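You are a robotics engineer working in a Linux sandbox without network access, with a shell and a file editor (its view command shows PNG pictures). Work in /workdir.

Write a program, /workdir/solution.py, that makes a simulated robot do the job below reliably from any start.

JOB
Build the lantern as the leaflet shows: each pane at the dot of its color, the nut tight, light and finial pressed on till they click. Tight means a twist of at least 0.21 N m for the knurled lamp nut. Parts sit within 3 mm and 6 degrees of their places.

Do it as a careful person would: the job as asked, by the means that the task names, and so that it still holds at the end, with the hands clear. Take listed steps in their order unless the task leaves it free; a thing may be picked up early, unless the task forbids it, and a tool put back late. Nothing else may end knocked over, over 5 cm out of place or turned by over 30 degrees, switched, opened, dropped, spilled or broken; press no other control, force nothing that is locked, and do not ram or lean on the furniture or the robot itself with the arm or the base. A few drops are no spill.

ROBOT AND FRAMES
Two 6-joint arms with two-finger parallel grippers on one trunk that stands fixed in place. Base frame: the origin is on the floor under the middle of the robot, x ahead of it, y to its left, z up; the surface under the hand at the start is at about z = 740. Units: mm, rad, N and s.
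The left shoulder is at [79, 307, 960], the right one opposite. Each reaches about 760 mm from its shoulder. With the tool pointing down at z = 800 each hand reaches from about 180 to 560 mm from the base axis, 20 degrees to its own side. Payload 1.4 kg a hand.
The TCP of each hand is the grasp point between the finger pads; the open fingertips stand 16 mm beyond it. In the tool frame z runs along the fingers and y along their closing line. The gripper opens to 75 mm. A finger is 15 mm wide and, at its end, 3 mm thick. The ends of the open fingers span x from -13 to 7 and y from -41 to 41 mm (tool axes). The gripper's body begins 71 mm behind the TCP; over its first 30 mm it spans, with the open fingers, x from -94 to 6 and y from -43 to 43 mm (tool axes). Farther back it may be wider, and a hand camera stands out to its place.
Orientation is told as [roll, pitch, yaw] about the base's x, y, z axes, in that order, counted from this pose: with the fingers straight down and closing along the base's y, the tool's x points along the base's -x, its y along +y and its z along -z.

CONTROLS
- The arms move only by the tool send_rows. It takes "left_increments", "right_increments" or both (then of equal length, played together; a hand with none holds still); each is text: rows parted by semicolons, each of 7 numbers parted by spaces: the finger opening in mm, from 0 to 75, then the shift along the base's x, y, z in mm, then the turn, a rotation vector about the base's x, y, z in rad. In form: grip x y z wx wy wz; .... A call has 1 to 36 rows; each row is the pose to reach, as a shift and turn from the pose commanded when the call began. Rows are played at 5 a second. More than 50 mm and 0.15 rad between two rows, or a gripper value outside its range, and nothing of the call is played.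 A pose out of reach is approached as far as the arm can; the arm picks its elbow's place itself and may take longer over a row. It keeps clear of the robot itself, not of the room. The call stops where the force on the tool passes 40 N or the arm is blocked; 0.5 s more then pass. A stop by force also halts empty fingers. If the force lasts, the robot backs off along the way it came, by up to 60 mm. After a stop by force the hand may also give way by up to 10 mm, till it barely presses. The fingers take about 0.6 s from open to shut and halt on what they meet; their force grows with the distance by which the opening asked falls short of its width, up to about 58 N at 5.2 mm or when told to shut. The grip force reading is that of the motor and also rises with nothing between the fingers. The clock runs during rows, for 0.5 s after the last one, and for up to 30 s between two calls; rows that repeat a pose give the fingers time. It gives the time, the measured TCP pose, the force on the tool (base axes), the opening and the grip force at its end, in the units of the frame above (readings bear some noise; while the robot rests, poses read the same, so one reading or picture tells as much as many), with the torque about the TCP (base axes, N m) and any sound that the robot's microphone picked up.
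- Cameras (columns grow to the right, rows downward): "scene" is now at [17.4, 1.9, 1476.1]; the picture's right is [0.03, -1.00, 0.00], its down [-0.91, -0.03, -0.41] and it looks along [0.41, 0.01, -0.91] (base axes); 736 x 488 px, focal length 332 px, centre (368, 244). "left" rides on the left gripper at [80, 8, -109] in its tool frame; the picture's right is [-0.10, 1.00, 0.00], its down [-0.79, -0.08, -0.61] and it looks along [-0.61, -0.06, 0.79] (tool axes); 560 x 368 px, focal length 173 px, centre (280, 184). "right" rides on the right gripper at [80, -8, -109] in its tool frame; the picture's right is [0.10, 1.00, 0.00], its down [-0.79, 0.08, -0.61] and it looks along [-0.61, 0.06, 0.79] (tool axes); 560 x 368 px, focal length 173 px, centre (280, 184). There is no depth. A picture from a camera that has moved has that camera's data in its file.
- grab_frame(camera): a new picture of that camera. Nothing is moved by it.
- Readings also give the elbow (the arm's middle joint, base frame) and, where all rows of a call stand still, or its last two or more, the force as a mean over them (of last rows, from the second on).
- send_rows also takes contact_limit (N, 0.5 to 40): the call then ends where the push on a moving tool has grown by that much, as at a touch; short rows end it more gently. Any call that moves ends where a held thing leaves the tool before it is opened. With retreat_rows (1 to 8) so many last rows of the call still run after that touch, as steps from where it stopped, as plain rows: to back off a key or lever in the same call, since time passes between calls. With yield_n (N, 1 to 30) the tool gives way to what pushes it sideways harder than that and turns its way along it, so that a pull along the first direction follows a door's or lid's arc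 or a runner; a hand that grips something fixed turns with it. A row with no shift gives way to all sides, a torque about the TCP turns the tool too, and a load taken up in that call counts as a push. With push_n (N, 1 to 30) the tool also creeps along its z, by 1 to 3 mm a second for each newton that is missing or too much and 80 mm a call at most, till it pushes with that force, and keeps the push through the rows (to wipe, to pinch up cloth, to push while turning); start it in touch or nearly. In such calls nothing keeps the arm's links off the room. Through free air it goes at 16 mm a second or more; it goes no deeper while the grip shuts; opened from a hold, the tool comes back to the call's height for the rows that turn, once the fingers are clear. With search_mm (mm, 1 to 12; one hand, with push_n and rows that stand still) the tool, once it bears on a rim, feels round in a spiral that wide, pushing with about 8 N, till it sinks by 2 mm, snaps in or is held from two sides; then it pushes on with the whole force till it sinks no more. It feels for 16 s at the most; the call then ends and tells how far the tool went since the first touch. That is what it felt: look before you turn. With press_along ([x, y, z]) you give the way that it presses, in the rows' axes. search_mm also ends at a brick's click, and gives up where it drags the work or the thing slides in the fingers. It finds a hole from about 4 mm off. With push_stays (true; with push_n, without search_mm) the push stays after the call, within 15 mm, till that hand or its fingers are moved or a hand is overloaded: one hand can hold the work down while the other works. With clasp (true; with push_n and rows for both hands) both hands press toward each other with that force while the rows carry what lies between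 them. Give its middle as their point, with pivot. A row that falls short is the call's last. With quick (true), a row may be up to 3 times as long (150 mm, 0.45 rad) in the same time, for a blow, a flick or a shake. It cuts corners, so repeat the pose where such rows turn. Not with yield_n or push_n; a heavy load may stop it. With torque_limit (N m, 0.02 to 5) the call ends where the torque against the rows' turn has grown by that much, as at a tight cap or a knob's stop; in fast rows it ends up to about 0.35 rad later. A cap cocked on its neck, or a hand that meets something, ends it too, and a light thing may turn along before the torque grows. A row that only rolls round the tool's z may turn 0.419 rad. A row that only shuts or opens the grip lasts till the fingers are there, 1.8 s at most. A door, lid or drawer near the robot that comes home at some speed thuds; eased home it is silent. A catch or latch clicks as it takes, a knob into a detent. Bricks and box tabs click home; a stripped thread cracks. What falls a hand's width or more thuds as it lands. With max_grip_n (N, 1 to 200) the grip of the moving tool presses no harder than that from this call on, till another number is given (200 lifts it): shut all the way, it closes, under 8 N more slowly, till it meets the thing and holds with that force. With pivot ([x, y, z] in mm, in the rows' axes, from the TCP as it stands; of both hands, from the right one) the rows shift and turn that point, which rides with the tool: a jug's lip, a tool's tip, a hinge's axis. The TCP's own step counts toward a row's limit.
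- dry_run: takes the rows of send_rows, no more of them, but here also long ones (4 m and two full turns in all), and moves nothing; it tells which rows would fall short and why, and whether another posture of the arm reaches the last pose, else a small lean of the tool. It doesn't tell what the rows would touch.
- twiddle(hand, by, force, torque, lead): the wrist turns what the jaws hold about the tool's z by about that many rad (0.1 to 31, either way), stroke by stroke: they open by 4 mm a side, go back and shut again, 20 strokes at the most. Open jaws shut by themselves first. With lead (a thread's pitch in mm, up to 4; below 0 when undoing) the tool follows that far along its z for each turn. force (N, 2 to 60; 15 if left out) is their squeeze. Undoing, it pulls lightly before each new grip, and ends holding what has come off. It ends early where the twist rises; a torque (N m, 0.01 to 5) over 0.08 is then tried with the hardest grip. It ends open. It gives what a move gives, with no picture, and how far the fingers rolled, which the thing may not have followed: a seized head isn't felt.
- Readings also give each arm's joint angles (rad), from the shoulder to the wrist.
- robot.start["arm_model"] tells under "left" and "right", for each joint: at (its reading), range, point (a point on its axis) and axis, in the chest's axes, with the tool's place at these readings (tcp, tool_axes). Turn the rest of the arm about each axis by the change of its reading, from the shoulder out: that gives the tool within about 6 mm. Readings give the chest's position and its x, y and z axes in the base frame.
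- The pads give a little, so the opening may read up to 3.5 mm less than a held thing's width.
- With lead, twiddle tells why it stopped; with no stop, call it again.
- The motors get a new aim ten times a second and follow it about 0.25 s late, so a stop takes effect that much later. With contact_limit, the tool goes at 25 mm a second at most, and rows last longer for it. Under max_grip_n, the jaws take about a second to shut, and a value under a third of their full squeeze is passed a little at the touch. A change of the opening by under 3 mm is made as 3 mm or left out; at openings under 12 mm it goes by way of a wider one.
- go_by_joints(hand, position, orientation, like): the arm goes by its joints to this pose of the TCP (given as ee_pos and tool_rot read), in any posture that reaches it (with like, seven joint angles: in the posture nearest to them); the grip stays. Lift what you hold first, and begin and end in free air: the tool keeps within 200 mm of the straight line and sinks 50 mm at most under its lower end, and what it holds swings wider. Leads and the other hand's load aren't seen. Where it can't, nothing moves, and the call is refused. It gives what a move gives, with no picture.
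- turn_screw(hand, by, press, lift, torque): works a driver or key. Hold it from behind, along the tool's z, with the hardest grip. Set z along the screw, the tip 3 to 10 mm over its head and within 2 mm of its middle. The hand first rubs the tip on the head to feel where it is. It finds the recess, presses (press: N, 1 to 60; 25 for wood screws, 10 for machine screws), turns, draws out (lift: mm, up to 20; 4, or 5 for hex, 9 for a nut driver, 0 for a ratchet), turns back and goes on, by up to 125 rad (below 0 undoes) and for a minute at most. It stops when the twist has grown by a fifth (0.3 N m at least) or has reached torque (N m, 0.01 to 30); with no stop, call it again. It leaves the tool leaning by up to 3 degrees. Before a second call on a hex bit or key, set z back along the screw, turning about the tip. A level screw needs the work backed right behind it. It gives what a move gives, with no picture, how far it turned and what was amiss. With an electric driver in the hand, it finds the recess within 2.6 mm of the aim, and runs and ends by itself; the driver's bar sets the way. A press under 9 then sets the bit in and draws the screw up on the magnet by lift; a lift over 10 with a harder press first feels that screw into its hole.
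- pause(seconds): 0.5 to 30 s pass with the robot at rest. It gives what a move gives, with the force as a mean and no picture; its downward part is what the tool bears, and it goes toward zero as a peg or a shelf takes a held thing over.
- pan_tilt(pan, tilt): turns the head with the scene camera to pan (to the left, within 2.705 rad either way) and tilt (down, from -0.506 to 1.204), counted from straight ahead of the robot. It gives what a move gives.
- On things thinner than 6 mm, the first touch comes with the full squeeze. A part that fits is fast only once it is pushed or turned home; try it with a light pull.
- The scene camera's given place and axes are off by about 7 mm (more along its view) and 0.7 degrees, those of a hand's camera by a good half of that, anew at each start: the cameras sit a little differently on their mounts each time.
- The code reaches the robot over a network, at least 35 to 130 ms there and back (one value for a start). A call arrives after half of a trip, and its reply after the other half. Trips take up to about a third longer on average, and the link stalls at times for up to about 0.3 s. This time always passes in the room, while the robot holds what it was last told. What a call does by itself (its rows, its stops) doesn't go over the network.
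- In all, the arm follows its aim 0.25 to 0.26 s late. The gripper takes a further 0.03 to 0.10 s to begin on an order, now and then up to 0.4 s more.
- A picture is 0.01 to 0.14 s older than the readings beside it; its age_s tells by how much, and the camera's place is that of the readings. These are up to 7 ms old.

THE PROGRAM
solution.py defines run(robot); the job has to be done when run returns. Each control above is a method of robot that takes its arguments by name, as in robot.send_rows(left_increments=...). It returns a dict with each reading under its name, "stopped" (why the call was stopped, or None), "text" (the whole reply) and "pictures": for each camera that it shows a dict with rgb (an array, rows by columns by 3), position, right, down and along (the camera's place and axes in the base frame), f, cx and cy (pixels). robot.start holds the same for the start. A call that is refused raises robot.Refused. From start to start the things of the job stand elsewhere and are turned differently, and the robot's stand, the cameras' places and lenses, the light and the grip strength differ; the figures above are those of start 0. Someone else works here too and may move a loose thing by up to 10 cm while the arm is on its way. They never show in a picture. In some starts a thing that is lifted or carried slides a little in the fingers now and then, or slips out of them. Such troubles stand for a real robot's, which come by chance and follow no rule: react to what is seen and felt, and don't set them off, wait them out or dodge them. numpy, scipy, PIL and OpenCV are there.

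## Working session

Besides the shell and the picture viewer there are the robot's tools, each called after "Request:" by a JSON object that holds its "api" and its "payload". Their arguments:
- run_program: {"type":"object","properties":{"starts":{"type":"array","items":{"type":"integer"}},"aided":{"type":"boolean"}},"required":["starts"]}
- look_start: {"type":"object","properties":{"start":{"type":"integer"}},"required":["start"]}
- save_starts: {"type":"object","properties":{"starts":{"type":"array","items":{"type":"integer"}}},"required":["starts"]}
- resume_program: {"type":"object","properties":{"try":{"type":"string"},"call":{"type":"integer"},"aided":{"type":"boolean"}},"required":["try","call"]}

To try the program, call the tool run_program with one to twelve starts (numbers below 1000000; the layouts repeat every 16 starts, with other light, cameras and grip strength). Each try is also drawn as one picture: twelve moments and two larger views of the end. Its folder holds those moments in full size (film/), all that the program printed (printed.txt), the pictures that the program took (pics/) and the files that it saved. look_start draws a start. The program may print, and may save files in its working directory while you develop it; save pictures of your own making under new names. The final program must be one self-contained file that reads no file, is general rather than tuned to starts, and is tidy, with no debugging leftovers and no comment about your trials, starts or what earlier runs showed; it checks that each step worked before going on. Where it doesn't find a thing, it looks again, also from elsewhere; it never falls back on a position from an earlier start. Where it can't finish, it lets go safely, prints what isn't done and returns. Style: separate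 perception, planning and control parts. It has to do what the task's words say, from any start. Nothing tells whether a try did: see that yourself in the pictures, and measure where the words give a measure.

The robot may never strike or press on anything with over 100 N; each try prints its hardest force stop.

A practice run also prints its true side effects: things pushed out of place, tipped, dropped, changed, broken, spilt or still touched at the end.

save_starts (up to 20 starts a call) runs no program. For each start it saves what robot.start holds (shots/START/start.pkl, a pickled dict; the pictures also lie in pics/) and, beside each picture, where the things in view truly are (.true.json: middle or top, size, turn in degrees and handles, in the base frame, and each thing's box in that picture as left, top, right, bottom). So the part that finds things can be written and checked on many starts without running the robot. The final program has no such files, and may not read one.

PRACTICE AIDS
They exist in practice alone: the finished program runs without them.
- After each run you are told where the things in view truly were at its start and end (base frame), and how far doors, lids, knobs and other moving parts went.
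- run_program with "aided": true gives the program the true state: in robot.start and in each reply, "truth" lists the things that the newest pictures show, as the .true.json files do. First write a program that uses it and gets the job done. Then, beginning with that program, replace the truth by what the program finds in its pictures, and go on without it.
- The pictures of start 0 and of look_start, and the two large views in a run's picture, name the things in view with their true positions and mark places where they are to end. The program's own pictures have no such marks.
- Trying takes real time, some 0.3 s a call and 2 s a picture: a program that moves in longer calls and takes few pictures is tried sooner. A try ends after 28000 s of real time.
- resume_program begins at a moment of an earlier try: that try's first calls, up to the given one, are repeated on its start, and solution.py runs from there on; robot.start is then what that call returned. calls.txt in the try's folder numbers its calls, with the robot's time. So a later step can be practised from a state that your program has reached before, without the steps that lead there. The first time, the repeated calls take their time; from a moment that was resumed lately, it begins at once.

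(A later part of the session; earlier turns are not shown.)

```bash
cd /workdir; cat dev/p5_see.py dev/p5b_find.py
```

```text
# =============================================================================
# Perception, part 2: where things stand, and how a part lies in the hand.
# =============================================================================

def motions_about(pose, radius, spacing, turns=((0, 0, 0),), axes=(0, 1)):
    """Rigid motions that turn about the pose's origin and shift over a grid along two of its axes."""
    line = np.arange(-round(radius / spacing), round(radius / spacing) + 1) * spacing
    shifts = np.zeros((len(line) ** 2, 4, 4))
    shifts[:, list(axes), 3] = list(itertools.product(line, line))
    return pose @ np.concatenate([frame(turn=turn) + shifts for turn in turns]) @ inverse(pose)


def turns_up_to(angle, step, axis=UP):
    return np.linspace(-angle, angle, 2 * math.ceil(angle / step) + 1)[:, None] * axis


def best_motion(outlines, motions, doubt=0.06):
    """Of many rigid motions, the one after which the outlines show best; small ones are favoured."""
    points = np.vstack([outline.points for outline in outlines])
    if not len(points):
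        return np.eye(4)
    scores = sum(outline.scores(inverse(outline.view.pose) @ motions) for outline in outlines) / (len(points) + 10)
    corners = np.c_[[points.min(axis=0), points.max(axis=0)], [1, 1]].T
    sizes = np.linalg.norm(motions @ corners - corners, axis=1).mean(axis=1)
    return motions[np.argmax(scores - doubt * sizes / max(sizes.max(), 1e-6))]


def moved(group, things, motion):
    """Copies of the group after the motion, and the things with these copies in their place."""
    copies = [Thing(thing.kind, motion @ thing.pose, thing.shape) for thing in group]
    return copies, copies + [thing for thing in things if thing not in group]


def locate(views, group, things, radius=6.0, turn=0.0, spread=(4, 4, 0.7, 0.003, 0.003, 0.1)):
    """Look for things that stand together near where they are believed; gives their motion and the fit."""
    anchor = upright(group[0].middle)
    spacing = max(0.8, min(length(group[0].middle - view.pose[:3, 3]) / view.focal for view in views))
    guess = best_motion([Outline(view, group, things) for view in views],
                        motions_about(anchor, radius, spacing, turns_up_to(turn, 2 * spacing / group[0].shape.radius)))
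    group, things = moved(group, things, guess)
    anchor = guess @ anchor

    def motion(step):
        return nudged(anchor, step) @ inverse(anchor)

    fit = fit_edges([Outline(view, group, things) for view in views],
                    lambda step: [inverse(view.pose) @ motion(step) for view in views], spread)
    return motion(fit.values) @ guess, fit


def register(outline, anchor, slide=6.0, sweep=1.5 * DEG):
    """The step that puts a camera right by the outline of known things, and how well they then show.

    Either the camera is a little off its reckoned pose, or the things have slid about anchor.
    """
    pose = outline.view.pose
    turns = np.arange(-sweep, sweep, 0.9 / outline.view.focal)
    searches = [np.eye(4)[None], pose @ np.array([frame(turn=(a, b, 0)) for a in turns for b in turns]) @ inverse(pose),
                motions_about(anchor, slide, 1.2, turns_up_to(0.5 * slide * DEG, 1.2 * DEG))]
    best = None
    for motions in searches:
        fit = fit_edges([outline], lambda step: [inverse(nudged(pose, step))], (4, 4, 3, 0.015, 0.015, 0.025),
                        difference(inverse(best_motion([outline], motions)) @ pose, pose))
        if best is None or fit.quality() > best.quality() + 0.01:
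            best = fit
    return best.values, best.quality()


def fit_mount(view, side, gap):
    """How the hand's camera sits off its drawn place, judged by the fingers in its picture."""
    drawn = Calibration.MOUNTS[side]
    outline = Outline(view, [Thing("fingers", view.pose @ inverse(drawn), Hand.outline(side, gap))])
    shifts = np.array(list(itertools.product(np.arange(-8, 8.1, 0.7), np.arange(-8, 8.1, 0.7), range(-10, 11, 2))))
    to_cameras = np.tile(inverse(view.pose), (len(shifts), 1, 1))
    to_cameras[:, :3, 3] -= shifts
    return fit_edges([outline], lambda step: [inverse(view.pose @ frame(step[:3], step[3:]))], Calibration.SPREAD[12:18],
                     np.r_[shifts[outline.scores(to_cameras).argmax()], 0, 0, 0], (2.0, 1.5, 1.2, 1.2))


def sight(view, thing, things, sweep):
    """The pose of a thing in the axes of a camera that may be turned off by sweep, and how well it shows."""
    turns = np.array(list(itertools.product(*[np.arange(-sweep, sweep, 0.5 * DEG)] * 2, (-sweep / 3, 0, sweep / 3))))
    motions = np.tile(np.eye(4), (len(turns), 1, 1))
    motions[:, :3, :3] = Rotation.from_rotvec(turns).as_matrix()
    guess = best_motion([Outline(view, [thing], things)], view.pose @ motions @ inverse(view.pose), 0.0)
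    back, pose = inverse(view.pose), guess @ thing.pose
    fit = fit_edges([Outline(view, *moved([thing], things, guess))], lambda step: [back @ nudged(pose, step) @ inverse(pose)],
                    (10, 10, 10, 0.1, 0.1, 0.1), reaches=(5.0, 4.0, 3.0, 2.0, 1.5, 1.2))
    return back @ nudged(pose, fit.values), fit.quality()


def set_right(view, landmarks, things, slide=6.0):
    """Put a view's camera right by landmarks; gives its motion and how well they show."""
    step, quality = register(Outline(view, landmarks, things), upright(landmarks[0].pose[:3, 3]), slide)
    reckoned, view.pose = view.pose, nudged(view.pose, step)
    return view.pose @ inverse(reckoned), quality


def fit_seated(views, thing, things, shifts):
    """Where a part is that may be off its believed pose by one of the shifts, and how well it shows."""
    outlines = [Outline(view, [thing], things) for view in views]
    guess = best_motion(outlines, np.array([frame(shift) for shift in shifts]))
    pose = guess @ thing.pose
    group, things = moved([thing], things, guess)
    fit = fit_edges([Outline(view, group, things) for view in views],
                    lambda step: [inverse(view.pose) @ nudged(pose, step) @ inverse(pose) for view in views],
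                    (0.7, 0.7, 2.0, 0.015, 0.015, 0.03))
    return nudged(pose, fit.values), fit.quality()


Sighting = collections.namedtuple("Sighting", "in_tool tool slid part marks")


def fit_load(views, kind, in_tool, mount, landmarks, things, slide=4.0):
    """Fit a held part and the landmarks about it in the holder's view (the first) and in others.

    The part may have slid between the pads by that much; if it is hidden, it is taken not to have. Gives its pose in the tool, the pose of
    that tool, how the landmarks have slid, and how well part and landmarks show.
    """
    held = Thing(kind, views[0].pose @ inverse(mount) @ in_tool)
    anchor = upright(landmarks[0].pose[:3, 3])
    marks = [Outline(view, landmarks, things + [held]) for view in views]
    steps, qualities = zip(*(register(outline, anchor) for outline in marks))
    reckoned = [view.pose for view in views]
    for view, step in zip(views, steps):
        view.pose = nudged(view.pose, step)
    tool = views[0].pose @ inverse(mount)
    held.pose = tool @ in_tool
    large = held.shape.radius > 30
    turns = turns_up_to(slide * 1.5 * DEG * (large or slide > 8), 1.5 * DEG, np.array([0.0, 1.0, 0.0]))
    parts = [Outline(view, [held], things) for view in views]
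    if sum(len(outline.points) for outline in parts) < 20:
        return Sighting(in_tool, tool, np.eye(4), 1.0, min(qualities))
    held.pose = best_motion(parts, motions_about(tool @ frame(Hand.PINCH), slide, 0.8, turns, (0, 2)), 0.1) @ held.pose
    in_tool = inverse(tool) @ held.pose
    parts = [Outline(view, [held], things) for view in views]

    def unpack(values):
        grasp = turned_about(shifted(in_tool, values[:3]), Hand.PINCH, values[3:6])
        slid = anchor @ upright((*values[6:8], 0), values[8]) @ inverse(anchor)
        return grasp, slid, [nudged(pose, step) for pose, step in zip(reckoned, values[9:].reshape(-1, 6))]

    def to_cameras(values):
        grasp, slid, cameras = unpack(values)
        motion = cameras[0] @ inverse(held.pose @ inverse(grasp) @ mount)
        return [inverse(camera) @ motion for camera in cameras] + [inverse(camera) @ slid for camera in cameras]

    camera_spread = np.tile([1.0, 1.0, 1.0, 0.005, 0.005, 0.005], len(views))
    fit = fit_edges(parts + marks, to_cameras,
                    np.r_[2.0, 0.5, 2.0, 0.015, 0.06 if large else 0.02, 0.015, 2.0, 2.0, 0.02, camera_spread],
                    np.r_[np.zeros(9), np.ravel(steps)])
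    grasp, slid, cameras = unpack(fit.values)
    note('   fit', np.array([fit.quality(k) for k in range(len(parts + marks))]), fit.counts, 'sd', np.sqrt(np.diag(fit.covariance))[:3])
    return Sighting(grasp, cameras[0] @ inverse(mount), slid, fit.quality(slice(len(views))),
                    min(fit.quality(k) for k in range(len(views), 2 * len(views))))


# =============================================================================
# Perception, part 3: finding things anywhere on the table.
# =============================================================================

def table_grid(spacing, low=(150, -620), high=(760, 540)):
    return np.array([(x, y, TABLE) for x in np.arange(low[0], high[0], spacing)
                     for y in np.arange(low[1], high[1], spacing)])


def ramp(values, low, high):
    return np.clip((values - low) / (high - low), 0, 1)


class Colours:
    """A view's pixels by colour, told from the colour of the bare table."""

    def __init__(self, view):
        logs = np.log(cv2.GaussianBlur(view.rgb.astype(np.float32), (0, 0), 0.7) + 8)
        tints = np.dstack([logs[..., 0] - logs[..., 1], logs[..., 2] - logs[..., 1], logs[..., 1]])
        local = apply(inverse(view.pose), table_grid(12, (220, -400), (600, 400)))
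        local = local[~view.blocked(local)]
        if len(local) > 20:
            samples = view.sample(tints, view.pixels(local))
            samples = samples[samples[:, 0] <= np.percentile(samples[:, 0], 50)]
            tints -= np.median(samples, axis=0)
        self.tints = tints[..., :2]
        red, blue, bright = np.moveaxis(tints, -1, 0)
        vivid = np.hypot(red, blue)
        grey = ramp(red + 0.5 * blue, 0.04, 0.11) * ramp(-vivid, -0.3, -0.22)
        self.maps = {"warm": ramp(red - 0.6 * blue, 0.2, 0.38) * ramp(-red, -0.9, -0.7),
                     "teal": ramp(-red, 0.25, 0.55) * ramp(blue, -0.15, 0.0),
                     "pale": grey,
                     "vivid": ramp(vivid, 0.16, 0.3)}
        self.bare = (vivid < 0.07) & (bright > -1.0)
        self.table = self._table_top()

    def _table_top(self):
        _, labels, sizes, _ = cv2.connectedComponentsWithStats(
            cv2.erode(self.bare.astype(np.uint8), np.ones((7, 7), np.uint8)))
        wide = np.flatnonzero(sizes[1:, cv2.CC_STAT_AREA] > 600) + 1
        mask = np.zeros(labels.shape, np.uint8)
        if len(wide):
            cv2.fillConvexPoly(mask, cv2.convexHull(cv2.findNonZero(np.isin(labels, wide).astype(np.uint8))), 1)
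        return cv2.dilate(mask, np.ones((7, 7), np.uint8)).astype(np.float32)


def silhouette(view, things, blockers=()):
    """A mask of the pixels that these things cover."""
    mask = np.zeros(view.rgb.shape[:2], np.uint8)
    back = inverse(view.pose)
    for shape, in_camera in [(thing.shape, back @ thing.pose) for thing in things] + [b[:2] for b in blockers]:
        for hull in shape.hulls:
            local = apply(in_camera, hull)
            ahead, behind = local[local[:, 2] > 10], local[local[:, 2] <= 10][:, None]
            if len(ahead):
                cuts = ahead + (behind - ahead) * (ahead[:, 2:] - 10) / (ahead - behind)[..., 2:]
                corners = (8 * view.pixels(np.vstack([ahead, *cuts]))).astype(np.int32)
                cv2.fillConvexPoly(mask, cv2.convexHull(corners), 1, shift=3)
    return mask


def grown(mask, pixels):
    return cv2.dilate(mask, cv2.getStructuringElement(cv2.MORPH_ELLIPSE, (2 * pixels + 1,) * 2))


def explained(view, things):
    """The pixels that are off the table, or show one of these things or the robot's hands."""
    return (grown(silhouette(view, things, view.blockers), 2) > 0) | (view.colours.table == 0)


def patches(view, kind, things, points):
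    """Which points lie by an unexplained patch of this kind's colour."""
    colour = (view.colours.maps[LOOKS[kind][0]] > 0.5) & ~explained(view, things)
    patch = grown(cv2.erode(colour.astype(np.uint8), np.ones((3, 3), np.uint8)), 7).astype(np.float32)
    return (view.sample(patch, view.project(points)) > 0.5) & ~view.blocked(apply(inverse(view.pose), points))


def overlap(view, group, colour, known):
    """How well (0 to 1) the group's silhouette matches a patch of its colour, where nothing else is known."""
    mask = silhouette(view, group)
    about = grown(mask, int(np.clip(math.sqrt(mask.sum()) / 4, 3, 10))) - mask
    inside, about = (mask > 0) & ~known, (about > 0) & ~known
    return float(colour[inside].sum() / (0.8 * inside.sum() + 0.2 * mask.sum() + colour[about].sum() + 1))


def proposals(view, colour, known, group, rest, period, count):
    """The places and turns on the table at which the group would best cover a patch of its colour."""
    shape = group[0].shape
    inner = np.vstack([apply(inverse(group[0].pose) @ thing.pose, thing.shape.inner[:24 if thing is group[0] else 4])
                       for thing in group])
    probes = np.vstack([inner, shape.middle + (inner - shape.middle) * np.clip(1 + 35 / shape.radius, 1.6, 2.6)])
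    spots = table_grid(np.clip(shape.radius / 4, 4, 16))
    spots = spots[view.inside(view.project(spots), 0) & (apply(inverse(view.pose), spots)[:, 2] > 30)]
    near = grown(colour * ~known, 2 if shape.radius < 40 else 20)
    spots = spots[(view.sample(view.colours.table, view.project(spots)) > 0.5)
                  & (view.sample(near, view.project(spots + UP * apply(rest, shape.middle)[2])) > 0.5)]
    if not len(spots):
        return []
    layers = np.dstack([colour * ~known, ~known]).astype(np.float32)
    layers[[0, -1]] = layers[:, [0, -1]] = 0
    yaws = np.arange(0, max(period, 1), 30 if shape.radius < 30 else 12) * DEG
    merits, chosen = [], []
    for yaw in yaws:
        found = view.sample(layers, view.project(spots[:, None] + apply(upright((0, 0, 0), yaw) @ rest, probes)))
        inside, outside = (part.mean(axis=1) for part in np.split(found, 2, axis=1))
        merits.append(inside[:, 0] / (0.7 * inside[:, 1] + 0.3) - 0.6 * outside[:, 0] / (0.7 * outside[:, 1] + 0.3))
    merits = np.array(merits)
    while len(chosen) < count and merits.max() > 0.25:
        turn, spot = np.unravel_index(merits.argmax(), merits.shape)
        chosen.append(upright(spots[spot], yaws[turn]) @ rest)
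        alike = np.abs(wrap(yaws - yaws[turn], max(period, 1) * DEG)) < (20 if shape.radius > 30 else 40) * DEG
        merits[np.ix_(alike, np.linalg.norm(spots - spots[spot], axis=1) < min(1.5 * shape.radius, 35))] = 0
    return chosen


Find = collections.namedtuple("Find", "score pose")


def search(view, group, things, rests, count=6):
    """Where on the table the view shows the group, best first; things are those already known."""
    radius = group[0].shape.radius
    colour = view.colours.maps[LOOKS[group[0].kind][0]]
    known, finds = explained(view, things), []
    for rest, period in rests:
        for pose in proposals(view, colour, known, group, rest, period, count):
            copies, about = moved(group, things, pose @ inverse(group[0].pose))
            motion, fit = locate([view], copies, about, np.clip(radius / 4, 6, 24),
                                 (period > 0) * 16 * DEG, (4, 4, 3, 0.01, 0.01, 0.1))
            match = overlap(view, moved(copies, [], motion)[0], colour, known)
            finds.append(Find(fit.quality(prior=8) * match, levelled(motion, pose) @ pose))
    return sorted(finds, key=lambda find: -find.score)


def weigh(finds, thing):
    """The finds, best first, with half the weight of the thing's hints from earlier views added; they become hints in turn."""
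    def alike(a, b):
        apart = length(apply(a.pose, thing.shape.middle) - apply(b.pose, thing.shape.middle))
        return apart < 15 and (b.score < 0 or a.pose[:3, 2] @ b.pose[:3, 2] > 0.5)

    finds = [find for k, find in enumerate(finds) if not any(alike(find, better) for better in finds[:k])]
    weighed = [Find(find.score + 0.5 * sum(hint.score for hint in thing.hints if alike(find, hint)), find.pose)
               for find in finds]
    thing.hints += [find for find in finds if find.score > 0.17]
    return sorted(weighed, key=lambda find: -find.score)


def levelled(motion, pose):
    """The part of a motion of something at pose that keeps it on the table."""
    end = (motion @ pose)[:3, 3]
    return turned_about(frame((*(end - pose[:3, 3])[:2], 0)), end, UP * rotation_vector(motion)[2])


def find_leaflet(view):
    """The pose at which the leaflet's border best has card inside and bare table outside."""
    def border(inset):
        foot = [(0.5 * inset, y, 0.86 * inset) for y in np.linspace(-190, 190, 10)]
        return np.array(foot + [(0.5 * up, side * (210 - inset), 0.86 * up) for side in (-1, 1) for up in (20, 50, 80)])

    spots = table_grid(8, (450, -350), (800, 350))
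    card, bare = view.colours.maps["pale"], view.colours.bare.astype(np.float32)
    best = Find(-1.0, None)
    for yaw in np.arange(-40, 41, 2.5) * DEG:
        inside, outside = (view.project(spots[:, None] + apply(upright((0, 0, 0), yaw), border(k))) for k in (9, -9))
        merits = (view.sample(card, inside) * view.sample(bare, outside)).mean(axis=1)
        if merits.max() > best.score:
            best = Find(merits.max(), upright(spots[merits.argmax()], yaw))
    return best.pose


def shows(view, points, things):
    """Which points the view has a free sight of."""
    return ~view.blocked(apply(inverse(view.pose), points)) & ~hidden_by(things, points, view.pose[:3, 3])


def hue_of(views, points, things):
    """The hue (rad) of the most vivid of these points, over the views that show them."""
    tints = np.vstack([view.sample(view.colours.tints, view.project(points[shows(view, points, things)])) for view in views])
    vivid = np.linalg.norm(tints, axis=1)
    return azimuth(tints[vivid >= np.median(vivid)].mean(axis=0)) if len(tints) else np.nan


def dot_hues(views, base, things):
    patch = at_height(regular_polygon(2.0, 6), 1.0)
    return np.array([hue_of(views, apply(base.pose, patch + heading(k * 60 * DEG) * DOT_RING), things) for k in range(6)])


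def pane_hues(views, panes, things):
    sheet = np.array([(x, 0, z) for x in range(-22, 23, 4) for z in range(58, 93, 4)], float)
    return np.array([hue_of(views, apply(pane.pose, sheet), [thing for thing in things if thing is not pane])
                     for pane in panes])


def match_hues(first, second):
    """For each of the first hues its partner among the second, and by how much the next best pairing is worse."""
    misses = np.nan_to_num(wrap(first[:, None] - second) ** 2)
    orders = np.array(list(itertools.permutations(range(len(second)))))
    costs = misses[np.arange(len(first)), orders].sum(axis=1)
    return orders[costs.argmin()], np.sort(costs)[1] - costs.min()
```

```bash
cd /workdir; cat dev/p2_arm.py; cat tmp/a1.py; cat dev/bench.py; cat dev/ed.py
```

```text
# =============================================================================
# Model of the robot. Its joints are turn, shoulder, elbow, wrist pitch, wrist yaw and roll.
# =============================================================================

SIDES = {"left": 1, "right": -1}
TOOL_DOWN = np.diag([-1.0, 1.0, -1.0])


def tool_pose(position, yaw=0.0, tilt=0.0):
    """The tool with its closing line level, pointing down and tilted toward the heading yaw."""
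    return frame(position, rotation(UP * yaw) @ rotation((0, -tilt, 0)) @ TOOL_DOWN)


class Linkage:
    """Closed-form kinematics of one arm; every method takes stacks of poses or joints."""

    SHOULDER_OUT, UPPER, FORE, WRIST = 20.0, 264.0, (-60.0, 245.0), 74.0
    WRIST_TO_TCP = np.array([44.0, 0.0, 166.4])
    LOW = np.array([-2.55, -1.536, 0.035, -1.536, -1.536, -2.059])
    HIGH = np.array([2.55, 2.059, 3.054, 1.536, 1.536, 2.059])
    GUARD = np.array([(x, side * y, z, radius) for side in (-1, 1) for x, y, z, radius in (
        (0, 40, 14, 20), (-74, 46, -58, 27), (-8, 46, -58, 27), (-90, 40, -86, 12), (92, 0, -122, 20), (-44, 0, -166, 40))])

    def __init__(self, side, chest):
        self.root = np.asarray(chest, float) + (60.0, 300.0 * side, 0.0)

    def joints(self, poses, offsets=0.0):
        """Joint angles, and how far (rad) they are from the nearest limit; below 0 out of reach."""
        axes = poses[..., :3, :3]
        wrist = poses[..., :3, 3] - axes @ self.WRIST_TO_TCP - self.root
        turn = np.arctan2(wrist[..., 1], wrist[..., 0])
        out = np.stack([np.cos(turn), np.sin(turn), np.zeros_like(turn)], axis=-1)
        along = axes[..., 2]
        pitch = np.arctan2((along * out).sum(axis=-1), along[..., 2])
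        pitch = np.where(pitch < -0.5, pitch + 2 * math.pi, pitch)
        yaw = np.arcsin(np.clip(np.cross(out, along)[..., 2], -1, 1))
        across = out * np.cos(pitch)[..., None] - UP * np.sin(pitch)[..., None]
        roll = np.arctan2(-(across * axes[..., 1]).sum(axis=-1), (across * axes[..., 0]).sum(axis=-1))
        u = np.hypot(wrist[..., 0], wrist[..., 1]) - self.SHOULDER_OUT - self.WRIST * np.sin(pitch)
        z = wrist[..., 2] - self.WRIST * np.cos(pitch)
        fore = math.hypot(*self.FORE)
        cosine = (u * u + z * z - self.UPPER ** 2 - fore ** 2) / (2 * self.UPPER * fore)
        bend = np.arccos(np.clip(cosine, -1, 1))
        shoulder = np.arctan2(u, z) - np.arctan2(fore * np.sin(bend), self.UPPER + fore * np.cos(bend))
        elbow = bend - math.atan2(*self.FORE)
        angles = np.stack([turn, shoulder, elbow, pitch - shoulder - elbow, yaw, roll], axis=-1) - offsets
        margin = np.minimum(angles - self.LOW, self.HIGH - angles).min(axis=-1)
        return angles, np.minimum(margin, np.minimum(bend - 0.3, (1 - cosine) * 4))

    def chain(self, angles):
        """The tool's pose, and each joint's axis and a point on it."""
        turn, shoulder, elbow, wrist, yaw, roll = np.moveaxis(np.asarray(angles, float), -1, 0)[..., None]
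        out = np.concatenate([np.cos(turn), np.sin(turn), np.zeros_like(turn)], axis=-1)
        side = np.cross(UP, out)

        def pitched(angle):
            return out * np.cos(angle) - UP * np.sin(angle), out * np.sin(angle) + UP * np.cos(angle)

        points = [self.root + 0 * out, self.root + self.SHOULDER_OUT * out]
        points.append(points[-1] + self.UPPER * pitched(shoulder)[1])
        across, along = pitched(shoulder + elbow)
        points.append(points[-1] + self.FORE[0] * across + self.FORE[1] * along)
        across, along = pitched(shoulder + elbow + wrist)
        points += [points[-1] + self.WRIST * along] * 2
        z = along * np.cos(yaw) + side * np.sin(yaw)
        x = across * np.cos(roll) + np.cross(z, across) * np.sin(roll)
        poses = np.zeros(x.shape[:-1] + (4, 4))
        poses[..., :3, :3] = np.stack([x, np.cross(z, x), z], axis=-1)
        poses[..., :3, 3] = points[-1] + poses[..., :3, :3] @ self.WRIST_TO_TCP
        poses[..., 3, 3] = 1
        return poses, np.stack([UP + 0 * out, side, side, side, -across, z], axis=-2), np.stack(points, axis=-2)

    def body_clearance(self, angles):
        """How far the hand is from where the robot stops it for the sake of its own stand and shoulders."""
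        tools = self.chain(np.atleast_2d(angles))[0]
        x, y, z = np.moveaxis(self.GUARD[:, :3] @ tools[:, :3, :3].transpose(0, 2, 1) + tools[:, None, :3, 3], -1, 0)
        stand = np.stack([x - 153, np.abs(y) - 430, z - 860])
        shoulder = np.stack([np.hypot(x - 60, np.abs(y) - 300) - 55, z - 1010])
        return (np.minimum(*(np.linalg.norm(np.maximum(beyond, 0), axis=0) for beyond in (stand, shoulder)))
                - self.GUARD[:, 3]).min(axis=1)


class Calibration:
    """Where hand and camera truly are, given the readings; learnt from sightings of the base.

    Its values are six joint offsets, six joints' give under the arm's weight (rad per N m),
    the error of the camera's mount and the error of the arm's root.
    """

    MOUNTS = {1: frame((80, 7.7, -108.6), (-0.49664, -0.54734, 1.6017)),
              -1: frame((80, -7.7, -108.6), (-0.53356, -0.48354, 1.41522))}
    GIVE = np.array([0.0, 0.03, 0.06, 0.35, 0.7, 0.3]) * DEG
    SPREAD = np.r_[np.array([0.6, 0.6, 0.6, 2.5, 2.5, 2.5, 0.01, 0.03, 0.04, 0.15, 0.2, 0.2]) * DEG,
                   2.2, 2.2, 4.0, 0.004, 0.004, 0.004, 15, 15, 10, 0.01, 0.012, 0.015]
    NOISE = np.array([0.5, 0.5, 0.5, 0.002, 0.002, 0.002])

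    def __init__(self, side, chest):
        self.side, self.linkage = side, Linkage(side, chest)
        self.values = np.zeros(len(self.SPREAD))
        self.whitening = np.diag(1 / self.SPREAD)
        self.expected = self.values.copy()
        self.sightings = []

    def mount(self, values=None):
        values = self.values if values is None else values
        return self.MOUNTS[self.side] @ frame(values[12:15], values[15:18])

    def _root(self, values):
        return shifted(turned_about(np.eye(4), self.linkage.root, values[21:24]), values[18:21])

    def _weight_torques(self, angles):
        tool, axes, points = self.linkage.chain(angles)
        gripper = tool[..., :3, 3] + tool[..., :3, :3] @ (-40.0, 0.0, -95.0)
        centres = np.concatenate([(points[..., :5, :] + points[..., 1:, :]) / 2, gripper[..., None, :]], axis=-2)
        weights = np.triu(np.tile([0.0, 1.4, 1.0, 0.45, 0.4, 0.7], (6, 1))) * 9.81e-3
        levers = weights @ centres - weights.sum(axis=1)[:, None] * points
        return (axes * np.cross(UP, levers)).sum(axis=-1)

    def chain(self, angles, values=None):
        """The true pose of the tool and places of the joints at these joint readings."""
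        values = self.values if values is None else values
        bent = angles + values[:6] + (self.GIVE + values[6:12]) * self._weight_torques(angles)
        tool, _, points = self.linkage.chain(bent)
        root = self._root(values)
        return root @ tool, apply(root, points)

    def tool(self, angles):
        return self.chain(angles)[0]

    def joints(self, poses):
        """The joint readings that bring the tool to these true poses, and their margins."""
        angles, margin = self.linkage.joints(inverse(self._root(self.values)) @ poses, self.values[:6])
        return angles - (self.GIVE + self.values[6:12]) * self._weight_torques(angles), margin

    def set_mount(self, values, covariance):
        floor = np.diag([0.3, 0.3, 0.5, 0.002, 0.002, 0.002]) ** 2
        self.values[12:18] = self.expected[12:18] = values
        self.whitening[12:18, 12:18] = np.linalg.cholesky(np.linalg.inv(covariance + floor)).T

    def learn(self, angles, seen, true):
        """Take in that a thing at the pose true was seen at the pose seen in the camera."""
        self.sightings.append((angles, inverse(seen), true))
        angles, back, true = (np.array(column) for column in zip(*self.sightings))

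        def misses(values):
            error = np.linalg.inv(true) @ self.chain(angles, values)[0] @ self.mount(values) @ np.linalg.inv(back)
            return np.c_[error[:, :3, 3], Rotation.from_matrix(error[:, :3, :3]).as_rotvec()] / self.NOISE

        for _ in range(2):
            miss = misses(self.values)
            weights = 1 / np.sqrt(1 + (miss ** 2).sum(axis=1, keepdims=True) / 30)
            slopes = np.column_stack([((misses(self.values + step) - miss) * weights).ravel() / step.max()
                                      for step in np.diag(self.SPREAD * 1e-3)])
            wanted = np.r_[-(miss * weights).ravel(), self.whitening @ (self.expected - self.values)]
            self.values += np.linalg.lstsq(np.vstack([slopes, self.whitening]) * self.SPREAD, wanted,
                                           rcond=None)[0] * self.SPREAD


class Hand:
    """The gripper's form in the tool's axes."""

    OPEN = 75.0
    PINCH = np.array([0.0, 0.0, 10.0])
    LEVELS = np.array([16, 8, 0, -10, -25, -40, -53])
    THICKNESS = {-1: np.array([2.4, 3.9, 5.3, 7.0, 13.1, 19.4, 24.8]),
                 1: np.array([2.2, 3.9, 5.5, 7.6, 14.4, 21.4, 25.6])}
    NEAR_EDGE = {-1: 6.0 + (16 - LEVELS) * 0.0014, 1: 6.0 - (16 - LEVELS) * 0.027}
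    FAR_EDGE = np.array([-6.6, -13.0, -19.8, -27.7, -39.9, -52.0, -63.0])

    @classmethod
    def _fingers(cls, side, gap):
        """For each finger, three of its edges from the tip upward."""
        for finger in (-1, 1):
            way = finger * side
            back = np.c_[cls.NEAR_EDGE[finger], way * (gap / 2 + cls.THICKNESS[finger]), cls.LEVELS]
            face = np.c_[cls.NEAR_EDGE[finger], np.full(7, way * gap / 2), cls.LEVELS]
            far = np.c_[cls.FAR_EDGE, way * (gap / 2 + np.maximum(0, -cls.LEVELS) * 0.04), cls.LEVELS]
            yield back, face, far

    @classmethod
    def outline(cls, side, gap):
        """The fingers' edges as the hand's own camera sees them."""
        shape = Shape()
        for back, face, far in cls._fingers(side, gap):
            for edge in (back, far[:5]):
                for a, b in zip(edge, edge[1:]):
                    shape.line(a, b, 2.0)
            shape.line(face[0], back[0], 0.6)
        return shape

    @classmethod
    @functools.lru_cache(maxsize=64)
    def shape(cls, side, gap):
        """Solids that hide things."""
        shape = Shape()
        for edges, levels in itertools.product(cls._fingers(side, gap), ([0, 3], [3, 6])):
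            shape.solid(np.vstack([edge[levels] for edge in edges]))
        reach = max(43.0, gap / 2 + 27)
        shape.box((-76, -reach, -72), (9, reach, -53)).box((-94, -45, -101), (7, 45, -71))
        return shape.prism(regular_polygon(33, 12, centre=(-44, 0)), -200, -101)

    @classmethod
    @functools.lru_cache(maxsize=64)
    def balls(cls, gap):
        """Balls (x, y, z, radius) that fill the hand."""
        balls = []
        for z, count in ((14.5, 3), (8, 3), (0, 4), (-9, 4), (-19, 4), (-31, 4), (-45, 3), (-60, 3)):
            radius = np.interp(-z, -cls.LEVELS, cls.THICKNESS[1]) / 2 + 0.5
            for x in np.linspace(7 - radius, np.interp(-z, -cls.LEVELS, cls.FAR_EDGE) + radius, count):
                balls += [(x, way * (gap / 2 + radius - 0.5), z, radius) for way in (-1, 1)]
        balls += [(x, y, -64, 12) for x in (-62, -34, -5) for y in (-32, -11, 11, 32)]
        balls += [(x, y, -85, 17) for x in (-80, -56, -32, -8) for y in (-30, -10, 10, 30)]
        balls += [(-44, 0, z, 35) for z in (-115, -140)]
        balls += [(x, y, z, 8) for x, z in ((-70, -59), (-88, -77)) for y in (-38, -24, -10, 0, 10, 24, 38)]
        balls += [(-68, way * (gap / 2 + out), -62, 12) for way in (-1, 1) for out in (4, 20)]
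        balls += [(x, 0, -122, 12) for x in (5, 25, 45, 65)] + [(84, y, -116, 14) for y in (-9, 9)]
        return np.array(balls, float)
import sys; sys.path.insert(0,'/workdir/dev')
from lib import *
for run in ['031_start20','031_start16','031_start19','031_start23']:
  ims=[]
  k=0
  for d in cases(run,'aim'):
    if d['thing'].kind!='post': continue
    k+=1
    if k>2: break
    v=scene(d)[0]; things=d['things']
    # identity is lost in pickles? thing in things
    th=d['thing']; rack=th.carrier
    grp=[rack]+[t for t in things if t.carrier is rack]
    out=[]
    for turn in (0,60):
        g2=[Thing(t.kind,t.pose@upright((0,0,0),turn*DEG*(t.kind=='post'))) for t in grp]
        rest=[t for t in things if t not in grp]
        m,f=locate([v],g2,g2+rest,d['radius'],0.05,(3,3,2,0.004,0.004,0.08))
        g3,all3=moved(g2,g2+rest,m)
        out.append(round(f.quality(),2))
        if run=='031_start20': ims.append(overlay(v,g3[1:],all3,3,(110,80),th.middle+UP*20,label=turn))
    print(run,d['n'],out, yaw_of(rack.pose)/DEG)
  if ims: cv2.imwrite('tmp/o.png',np.vstack([np.hstack(ims[:2]),np.hstack(ims[2:])]))
"""offline replay of measurements"""
def cases(run,tag='measure'):
    L=rec.read(run)
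    for d in map(_loads,loads(rundir(run)+'/dumps.pkl')):
        if d['tag']!=tag: continue
        k=len(d['poses']); d['pics']=[list(L[d['n']-k+1+i][3]['pictures'].values())[0] for i in range(k)]; d['run']=run
        yield d
def scene(d):
    vs=[View(p) for p in d['pics']]
    for v,P,T,g,M,s in zip(vs,d['poses'],d['tools'],d['gaps'],d['mounts'],(d['side'],-d['side'])):
        v.pose=P.copy(); v.tool=T; v.blockers=[(Hand.shape(s,round(g)),inverse(M),1.5)]
    if len(vs)>1: vs[1].blockers.append((Hand.shape(d['side'],round(d['gaps'][0])),inverse(vs[1].pose)@vs[0].tool,2.0))
    return vs
def overlay(v,group,things,sc=2,half=None,centre=None,label=None):
    im=cv2.resize(v.rgb[:,:,::-1].clip(0,255).astype(np.uint8),None,fx=sc,fy=sc,interpolation=cv2.INTER_CUBIC)
    for i,t in enumerate(group):
        for p in v.project(Outline(v,[t],things).points): cv2.circle(im,tuple(int(round(x)) for x in (p+0.5)*sc-0.5),1,(255,0,255) if i else (255,255,0),-1)
    if half:
        h=np.broadcast_to(half,2); c=np.clip(v.project(group[0].middle if centre is None else centre),h,v.size-h).astype(int); im=im[(c[1]-h[1])*sc:(c[1]+h[1])*sc,(c[0]-h[0])*sc:(c[0]+h[0])*sc].copy()
    im=im[::-1,::-1].copy() if v.focal<250 else im
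    if label: cv2.putText(im,str(label),(3,14),0,0.5,(0,255,255),1)
    return im
class Done(BaseException): pass
class Replay:
    """feeds recorded replies; stops after call `until` or when the calls differ in kind"""
    class Refused(Exception): pass
    def __init__(s,run,until=10**6,n=0):
        s.L=rec.read(run); s.start=s.L[n][3]; s.n=n; s.until=until
    def __getattr__(s,name):
        def call(**kw):
            s.n+=1
            if s.n>s.until or s.n not in s.L or s.L[s.n][0]!=name: raise Done(s.n,name)
            return s.L[s.n][3]
        return call
def replay(run,until,work=lambda job:(job.prepare(),job.build())):
    job=Job(Replay(run,until))
    try: work(job)
    except Done as e: print('replay ended',e)
    return job
def sub(f,a,b,n=1):
    f='/workdir/dev/'+f if '/' not in f else f
    s=open(f).read(); assert s.count(a)>=1,('NOT FOUND',f,a[:80]); assert n!=1 or s.count(a)==1,('MANY',f,a[:80]); open(f,'w').write(s.replace(a,b))
def between(f,a,b,new):
    f='/workdir/dev/'+f; s=open(f).read(); i=s.index(a); j=s.index(b,i) if b else len(s); open(f,'w').write(s[:i]+new+s[j:])
```

```bash
cd /workdir; cat dev/mock.py; cat dev/events.py dev/mrun.py dev/mall.sh dev/devrun.py
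```

```text
"""dev: kinematic mock of the robot with a flat-shaded renderer"""
COL={'base':(165,115,80),'roof':(170,120,85),'post rack':(140,110,65),'pane rack':(140,110,65),'light':(196,195,184),'tube':(166,168,160),'post':(150,115,55),
     'cap':(150,120,45),'nut':(140,112,48),'bead':(20,140,150),'finial':(150,120,45),'leaflet':(200,199,188),'stand':(70,70,72),'hand':(38,38,40)}
PANE=[(50,80,200),(50,150,70),(225,130,40),(140,60,190),(200,40,45),(215,190,40)]
def _hull(c): return np.unique(ConvexHull(c).equations.round(5),axis=0),c
def _disc(c,r,z,n=16,phase=0): return _hull(np.vstack([at_height(regular_polygon(r,n,phase,c),z+d) for d in(-.08,.08)]))
@functools.lru_cache(None)
def _solids(shape,kind):
    out=[(_hull(h),None) for h in shape.hulls]; dark=(60,61,58) if kind in('light','tube') else (30,22,15)
    if kind=='base':
        for k in range(6):
            a=(30+60*k)*DEG; out+=[(_disc(heading(a)*POST_RING,8.25,0,3,a+math.pi),dark),(_disc(heading(60*k*DEG)*DOT_RING,6.4,0),PANE[k])]
    if kind=='roof':
        out+=[(_disc(c,3.8,z),dark) for c in regular_polygon(POST_RING,6) for z in(0,7.5)]+[(_disc((0,0),5.2,z),dark) for z in(0,22)]
    if kind in('light','tube','cap','nut','bead'):
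        out+=[(_disc((0,0),{'tube':15.5,'bead':3.1}.get(kind,5.1),z),dark) for z in(0,shape.bounds[1][2])]
    if kind=='finial': out.append((_disc((0,0),3,0),dark))
    return out
SNAP={'light':15,'finial':3}
TABLETOP=Shape().box((100,-560,700),(800,900,740)); ROD=(150,120,60)
def render(cam,f,w,h,items,rng,S=1.5):
    W,H=int(w*S),int(h*S); F=f*S; Z=np.full((H,W),1e6,np.float32); I=np.full((H,W,3),(150,150,140),np.float32)
    X=((np.arange(W)+.5-W/2)/F).astype(np.float32); Y=((np.arange(H)+.5-H/2)/F).astype(np.float32); back=inverse(cam); light=unit((0.35,0.45,0.8))
    for shape,kind,pose,col in items:
        T=back@pose
        for i,((pl,c),c2) in enumerate(_solids(shape,kind)):
            loc=apply(T,c)
            if loc[:,2].max()<5: continue
            if loc[:,2].min()>3:
                px=loc[:,:2]/loc[:,2:]*F+(W/2,H/2); lo=np.maximum(px.min(0).astype(int)-1,0); hi=np.minimum(px.max(0).astype(int)+2,(W,H))
            elif kind in('table','leaflet','stand'): lo,hi=(0,0),(W,H)
            else: continue
            if hi[0]<=lo[0] or hi[1]<=lo[1]: continue
            n=(pl[:,:3]@T[:3,:3].T); d=pl[:,3]-n@T[:3,3]; n=n.astype(np.float32); x=X[lo[0]:hi[0]][None]; y=Y[lo[1]:hi[1]][:,None]
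            if (d<=0).all(): continue
            # inverse depth
            en=np.full((y.size,x.size),1e6,np.float32); lv=np.zeros_like(en); idx=np.zeros(en.shape,np.int8)
            for k in range(len(d)):
                q=(n[k,0]*x+n[k,2])+n[k,1]*y; q*=np.float32(-1/(d[k] or 1e-6))
                if d[k]>0: m=q<en; np.minimum(en,q,out=en); idx[m]=k
                else: np.maximum(lv,q,out=lv)
            z=Z[lo[1]:hi[1],lo[0]:hi[0]]; m=(en>lv)&(en*z>1)
            nw=pl[:,:3]@pose[:3,:3].T; sh=(0.62+0.38*(nw@light)/0.8*np.where(nw@light>0,1,0.5))
            cc=ROD if kind=='base' and 0<i<3 else c2 or col
            z[m]=1/en[m]; I[lo[1]:hi[1],lo[0]:hi[0]][m]=(sh[:,None]*cc)[idx[m]]
    I=cv2.GaussianBlur(cv2.resize(I,(w,h),interpolation=cv2.INTER_AREA),(0,0),0.5)
    return (I+rng.normal(0,1.5,I.shape)).clip(0,255).astype(np.uint8)
class Mock:
    class Refused(Exception): pass
    def __init__(s,lay,seed=0,events=None,out=None):
        s.rng=rng=np.random.default_rng(lay+100*seed); st=pickle.load(open(f'/workdir/shots/{lay}/start.pkl','rb')); L=pickle.load(open('/workdir/tmp/layouts.pkl','rb'))[lay]
        s.st=st; s.arms={}; s.clock=0; s.events=events or (lambda m,what,a:None); s.pics=0; s.calls=0; s.cpu=0; s.out=out; s.problems=[]; s.last=time.process_time()
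        for n,side in SIDES.items():
            a=type('A',(),{})(); a.name=n; a.side=side; a.model=Calibration(side,st['chest position']); a.model.values=rng.normal(size=24)*Calibration.SPREAD*np.r_[[.8]*18,[.3]*6]
            a.cmd=frame(st[n+'_ee_pos'],Rotation.from_euler('xyz',st[n+'_tool_rot']).as_matrix()@TOOL_DOWN); a.read=a.cmd.copy(); a.angles=a.model.linkage.joints(a.read)[0]
            a.gap=75.; a.load=None; a.in_tool=None; a.force=0; a.torque=0; a.carried=None; a.turn=None; s.arms[n]=a
        s.W=W=World(list(s.arms.values()))
        for kind,P in L.items():
            g=as_delivered(kind); move_all(g,P); W.things+=g; W.places+=[t.place for t in g[1:]]
        for t,d in zip(W.of_kind('pane'),rng.permutation(6)): t.dot=int(d)
        s.base=W.of_kind('base')[0]; s.steps=leaflet_steps(s.base); W.places+=[p for ps in s.steps for p in ps]; s.nut=0.; s.home={id(t):t.pose.copy() for t in W.things}
        s.head=View(st['pictures']['scene']).told; s.pan,s.tilt=st['head pan, tilt']; s.head0=(s.head,s.pan,s.tilt); s.head_err=np.r_[rng.normal(size=3)*(3,3,6),rng.normal(size=3)*0.007]
        s.heard=False; s.start=s.reply(); s.start['pictures']={c:s.picture(c) for c in('scene','left','right')}
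    def say(s,*a):
        s.problems.append(' '.join(map(str,a))); note('MOCK',*a)
    def tool(s,a): return a.model.tool(a.angles)
    def picture(s,c):
        items=[(TABLETOP,'table',np.eye(4),(122,141,127))]+[(t.shape,t.kind,t.pose,PANE[t.dot] if t.kind=='pane' else COL[t.kind]) for t in s.W.things]
        items+=[(Hand.shape(a.side,round(a.gap)),'hand',s.tool(a),COL['hand']) for a in s.arms.values()]
        if c=='scene': told=s.head; true=nudged(told,s.head_err); f,w,h=s.st['pictures']['scene']['f'],736,488
        else:
            a=s.arms[c]; told=a.read@Calibration.MOUNTS[a.side]; true=s.tool(a)@a.model.mount(); f,w,h=173.,560,368
        s.pics+=1; rgb=render(true,f,w,h,items,s.rng)
        if s.out: cv2.imwrite(f'{s.out}/{s.calls:04d}_{c}.png',rgb[...,::-1])
        return dict(rgb=rgb,position=told[:3,3],right=told[:3,0],down=told[:3,1],along=told[:3,2],f=f,cx=w/2,cy=h/2)
    def enter(s):
        d=time.process_time()-s.last; s.cpu+=d; s.clock+=d+0.1; s.calls+=1; s.events(s,'call',None)
    def reply(s,stopped=None,text=''):
        r={'stopped':stopped,'text':text+('\nheard: snap' if s.heard else ''),'clock':round(s.clock,1),'chest position':s.st['chest position'],'pictures':{}}; s.heard=False
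        for n,a in s.arms.items():
            r.update({n+'_ee_pos':a.read[:3,3].round(1).tolist(),n+'_tool_rot':Rotation.from_matrix(a.read[:3,:3]@TOOL_DOWN).as_euler('xyz').round(3).tolist(),
                      n+'_wrist_force':[0,0,3+a.force],n+'_ft_torque':[0,0,a.torque],n+'_finger_gap':a.gap,n+'_grip_force':0})
        s.last=time.process_time(); return r
    def grab_frame(s,camera):
        s.enter(); p=s.picture(camera); r=s.reply(); r['pictures'][camera]=p; return r
    def pan_tilt(s,pan,tilt):
        s.enter(); H,p0,t0=s.head0; H=turned_about(H,H[:3,3],UP*-p0); H=turned_about(H,H[:3,3],np.array([0,tilt-t0,0])); s.head=turned_about(H,H[:3,3],UP*pan); s.clock+=1; return s.reply()
    def place_of(s,t,P,reach=7):
        for p in s.W.places:
            if p.kind==t.kind and s.W.is_free(p):
                o=apply(P,p.tip)-apply(p.pose,p.tip)
                if length(o[:2])<reach and lean_of(P)<0.3: return p,o
        return None,None
    def support(s,a,T,search,force):
        """shift that contact gives the tool"""
        t=a.load; P=T@a.in_tool; p,o=s.place_of(t,P,14); old=apply(t.pose,p.tip)[2]-apply(p.pose,p.tip)[2] if p else 0
        if p is None or o[2]>p.entry and old>p.entry-1:
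            low=apply(P,t.shape.corners)[:,2].min(); return UP*max(0,TABLE-low)
        play=99
        for g in p.gates:
            if o[2]<g.height:
                if old>=g.height-.3 and min(play,length(o[:2]))>(4.5 if search else g.tolerance+0.7): return UP*(g.height-o[2])
                play=g.tolerance*1.5 if g is not p.gates[-1] and g.tolerance>1 else .3
        snap=SNAP.get(t.kind,0); floor=0
        if snap and not getattr(t,'snapped',False):
            if o[2]<snap and max((snap-o[2])*2.5,force or 0)>getattr(s,'snap_n',{}).get(t.kind,13): t.snapped=True; s.heard=True
            else: floor=snap
        return np.r_[-o[:2]*max(0,1-play/max(length(o[:2]),1e-6)),max(0,floor-o[2])]
    def grip(s,a,g):
        T=s.tool(a)
        if a.load or a.turn is not None:
            if g>a.gap+1:
                t,a.load,a.carried,a.turn=a.load,None,None,None
                if t: s.drop(t)
                a.gap=g
            return
        if g<a.gap:
            for t in s.W.standing():
                if t.kind in HANDLING:
                    loc=apply(inverse(T)@t.pose,t.shape.corners); pad=apply(inverse(t.pose)@T,np.array([(x,y,z) for x in(-5,0,5) for y in np.arange(-a.gap/2,a.gap/2,.5) for z in(4,9,14)]))
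                    ins=t.shape.clearance(pad)<0
                    if ins.any():
                        y=apply(inverse(T)@t.pose,pad[ins])[:,1]; w=np.ptp(y)+.5
                        if w>g:
                            a.gap=w-1; c=(y.max()+y.min())/2
                            if abs(c)>3: s.say('off-centre grip',t.kind,round(c,1))
                            if t.kind=='nut' and t.place: a.turn=yaw_of(T); return
                            if getattr(t,'snapped',0): s.say('regrip of snapped',t.kind)
                            a.inside=t.place; t.place=None; a.load=t; a.in_tool=shifted(inverse(T)@t.pose,(0,-c,0)); t.pose=T@a.in_tool; a.carried=(t.shape,a.in_tool); a.since=s.calls; return
        a.gap=g
    def drop(s,t,scatter=0):
        p,o=s.place_of(t,t.pose,3)
        if p and o[2]<p.entry+1:
            n=HANDLING[t.kind].turns; e=wrap(yaw_of(t.pose)-yaw_of(p.pose),2*math.pi/n) if n<24 else 0
            if abs(e)>5*DEG: s.say('turned',t.kind,e/DEG)
            snap=SNAP.get(t.kind,0)
            t.pose=upright(p.pose[:3,3]+UP*(snap if snap and not getattr(t,'snapped',0) else 0),yaw_of(t.pose)-e); t.place=p
        else:
            low=apply(t.pose,t.shape.corners)[:,2].min()
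            if low>TABLE+4: s.say('dropped',t.kind,t.pose[:3,3].round())
            if low>TABLE+4 or t.kind in('post','pane','finial') and lean_of(t.pose)<1:
                rest=upright((0,0,0),s.rng.uniform(-3,3))@LOOKS[t.kind][1][0][0]
                for k in range(500):
                    c=np.r_[t.middle[:2]+s.rng.normal(size=2)*(scatter+k),TABLE]; t2=shifted(rest,c-apply(rest,t.shape.middle)*(1,1,0))
                    if s.W.clearance(apply(t2,t.shape.corners),[t]).min()>4: break
                t.pose=t2
            else:
                if lean_of(t.pose)<0.3: t.pose=upright(t.pose[:3,3],yaw_of(t.pose))
                t.pose=shifted(t.pose,UP*(TABLE-apply(t.pose,t.shape.corners)[:,2].min()))
    def send_rows(s,left_increments=None,right_increments=None,push_n=None,press_along=None,search_mm=None,torque_limit=None,quick=False,max_grip_n=None,contact_limit=None,yield_n=None):
        s.enter(); R={n:np.array([r.split() for r in t.split(';')],float) for n,t in(('left',left_increments),('right',right_increments)) if t}
        k=3 if quick else 1; N=len(list(R.values())[0]); stopped=None; text=''
        for r in R.values():
            d=np.diff(np.vstack([np.zeros(7),r]),axis=0)
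            if len(r)!=N or N>36 or np.linalg.norm(d[:,1:4],axis=1).max()>50*k or np.linalg.norm(d[:,4:],axis=1).max()>.15*k or r[:,0].min()<0 or r[:,0].max()>75:
                s.say('refused',np.linalg.norm(d[:,1:4],axis=1).max(),np.linalg.norm(d[:,4:],axis=1).max()); raise s.Refused('rows')
        C={n:s.arms[n].cmd.copy() for n in R}; creep=0; worst={}; noise={n:np.r_[s.rng.normal(size=3)*.3,0,0,0]*(np.abs(R[n][:,1:]).max()>1e-3) for n in R}
        for i in range(N):
            s.clock+=.2
            for n,r in R.items():
                a=s.arms[n]
                if abs(r[i,0]-a.gap)>1:
                    if i==0 and np.abs(r[0,1:]).max()<1e-3: s.clock+=.6
                    s.grip(a,r[i,0])
                if push_n and a.turn is None: creep+=3.2*(1+1.5*(i==N-1))
                a.cmd=nudged(C[n],r[i,1:]+np.r_[np.array(press_along or (0,0,0))*creep,0,0,0]); read=nudged(a.cmd,noise[n]); ang,m=a.model.linkage.joints(read)
                if m<-0.03: s.say('out of reach',n,m.round(2)); text='out of reach'; continue
                T=a.model.tool(ang); a.force=0; a.torque=0
                if a.load:
                    sh=s.support(a,T,search_mm,push_n)
                    if length(sh)>0:
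                        read=shifted(read,sh); ang=a.model.linkage.joints(read)[0]; T=a.model.tool(ang); a.force=sh[2]*2.5
                        if push_n and sh[2]>0: a.cmd=read.copy(); creep-=sh[2]; a.force=push_n
                        if contact_limit and a.force>contact_limit: a.cmd=read.copy(); stopped='contact'; a.force=0
                        if a.force>40: s.say('force',a.force); stopped='force'
                    a.load.pose=T@a.in_tool
                a.read,a.angles=read,ang
                if a.turn is not None:
                    nut=s.W.of_kind('nut')[0]; d=wrap(a.turn-yaw_of(T)); a.turn=yaw_of(T); s.nut+=d; full=2*math.pi*(THREAD_START-NUT_SEAT)
                    nut.pose=shifted(nut.place.pose,-UP*min(s.nut,full)/2/math.pi); a.torque=max(0,s.nut-full)/DEG*0.004; s.tq=a.torque
                    if torque_limit and a.torque>torque_limit: stopped='torque'
                s.events(s,'row',a)
            for n in R:
                a=s.arms[n]; ig=[a.load] if a.load else [t for t in s.W.standing() if a.turn is not None and t.kind=='nut']
                rm=s.W.room(a,a.angles,a.gap,ignore=ig,others=World.NOBODY)[0]
                if a.load and not s.place_of(a.load,a.load.pose,12)[0]:
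                    pts=apply(a.load.pose,a.load.shape.corners); rm=min(rm,s.W.clearance(pts).min())
                o=s.W.other(a); rm2=distances_between(arm_balls(a,a.angles,a.gap,a.carried),arm_balls(o,o.angles,o.gap,o.carried)).min()+25
                if min(rm,rm2)<worst.get(n,(0,))[0]: worst[n]=(round(min(rm,rm2),1),'arms' if rm2<rm else 'thing',i,s.tool(a)[:3,3].round())
            if stopped: break
        for n,w in worst.items():
            if w[0]<-1: s.say('collision',n,*w)
        s.clock+=.5; return s.reply(stopped,text)
    def verdict(s):
        bad=[p.kind for ps in s.steps for p in ps if not any(t.place is p and t.dot==p.dot and (getattr(t,'snapped',0) or t.kind not in SNAP) for t in s.W.things)]
        return 'missing %s tq %.2f clock %.0f cpu %.0f calls %d pics %d problems %d %s'%(bad,getattr(s,'tq',0),s.clock,s.cpu,s.calls,s.pics,len(s.problems),s.problems[:6])
EV['n']=lambda lay,seed:None
import sys,os; sys.path.insert(0,'/workdir/dev')
os.environ['OMP_NUM_THREADS']=os.environ['OPENBLAS_NUM_THREADS']='1'
from lib import *
exec(compile(open('/workdir/dev/mock.py').read(),'/workdir/dev/mock.py','exec'))
import lib,contextlib
lib.note=note
EV={}
exec(open('/workdir/dev/events.py').read())
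mode=sys.argv[1]; Job.PATIENCE=int(os.environ.get("PAT",Job.PATIENCE))
for lay in sys.argv[2:]:
    lay,seed=(list(map(int,lay.split(':')))+[0])[:2]
    d=f'/workdir/mruns/{mode}{lay:02d}_{seed}'; os.makedirs(d,exist_ok=True); os.chdir(d); t0=time.time()
    for f in glob.glob('*.png')+glob.glob('*.pkl'): os.remove(f)
    m=Mock(lay,seed,EV[mode](lay,seed),d if os.environ.get('PICS') else None); r=begin(m); r.f=open(os.devnull,'wb')
    with open('printed.txt','w') as f, contextlib.redirect_stdout(f):
        try: job=Job(r); job.prepare(); job.build(); job.finish()
        except Exception: print(' '.join(traceback.format_exc().splitlines()[-4:]))
    print(lay,m.verdict(),'wall %.0f'%(time.time()-t0),[l.strip() for l in open('printed.txt') if not l.startswith('done')],flush=True)
#!/bin/bash
# mall.sh mode layouts...
cd /workdir; m=$1; shift
printf '%s\n' "$@" | timeout 575 xargs -P 2 -n 1 python dev/mrun.py $m 2>&1 | sort -n | cut -c1-${W:-500}
def run(robot):
    robot=begin(robot); job=Job(robot); job.PATIENCE=4
    try:
        job.prepare(); steps=job.steps; failed=0
        for places in steps:
            job.steps=[places]
            try: job.build()
            except Exception:
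                note(traceback.format_exc()); failed+=1
                if failed>1: break
                job.draw_back()
        job.steps=steps
    except Exception: note(traceback.format_exc())
    job.finish(); note('END',job.link.readings.get('clock'))
```

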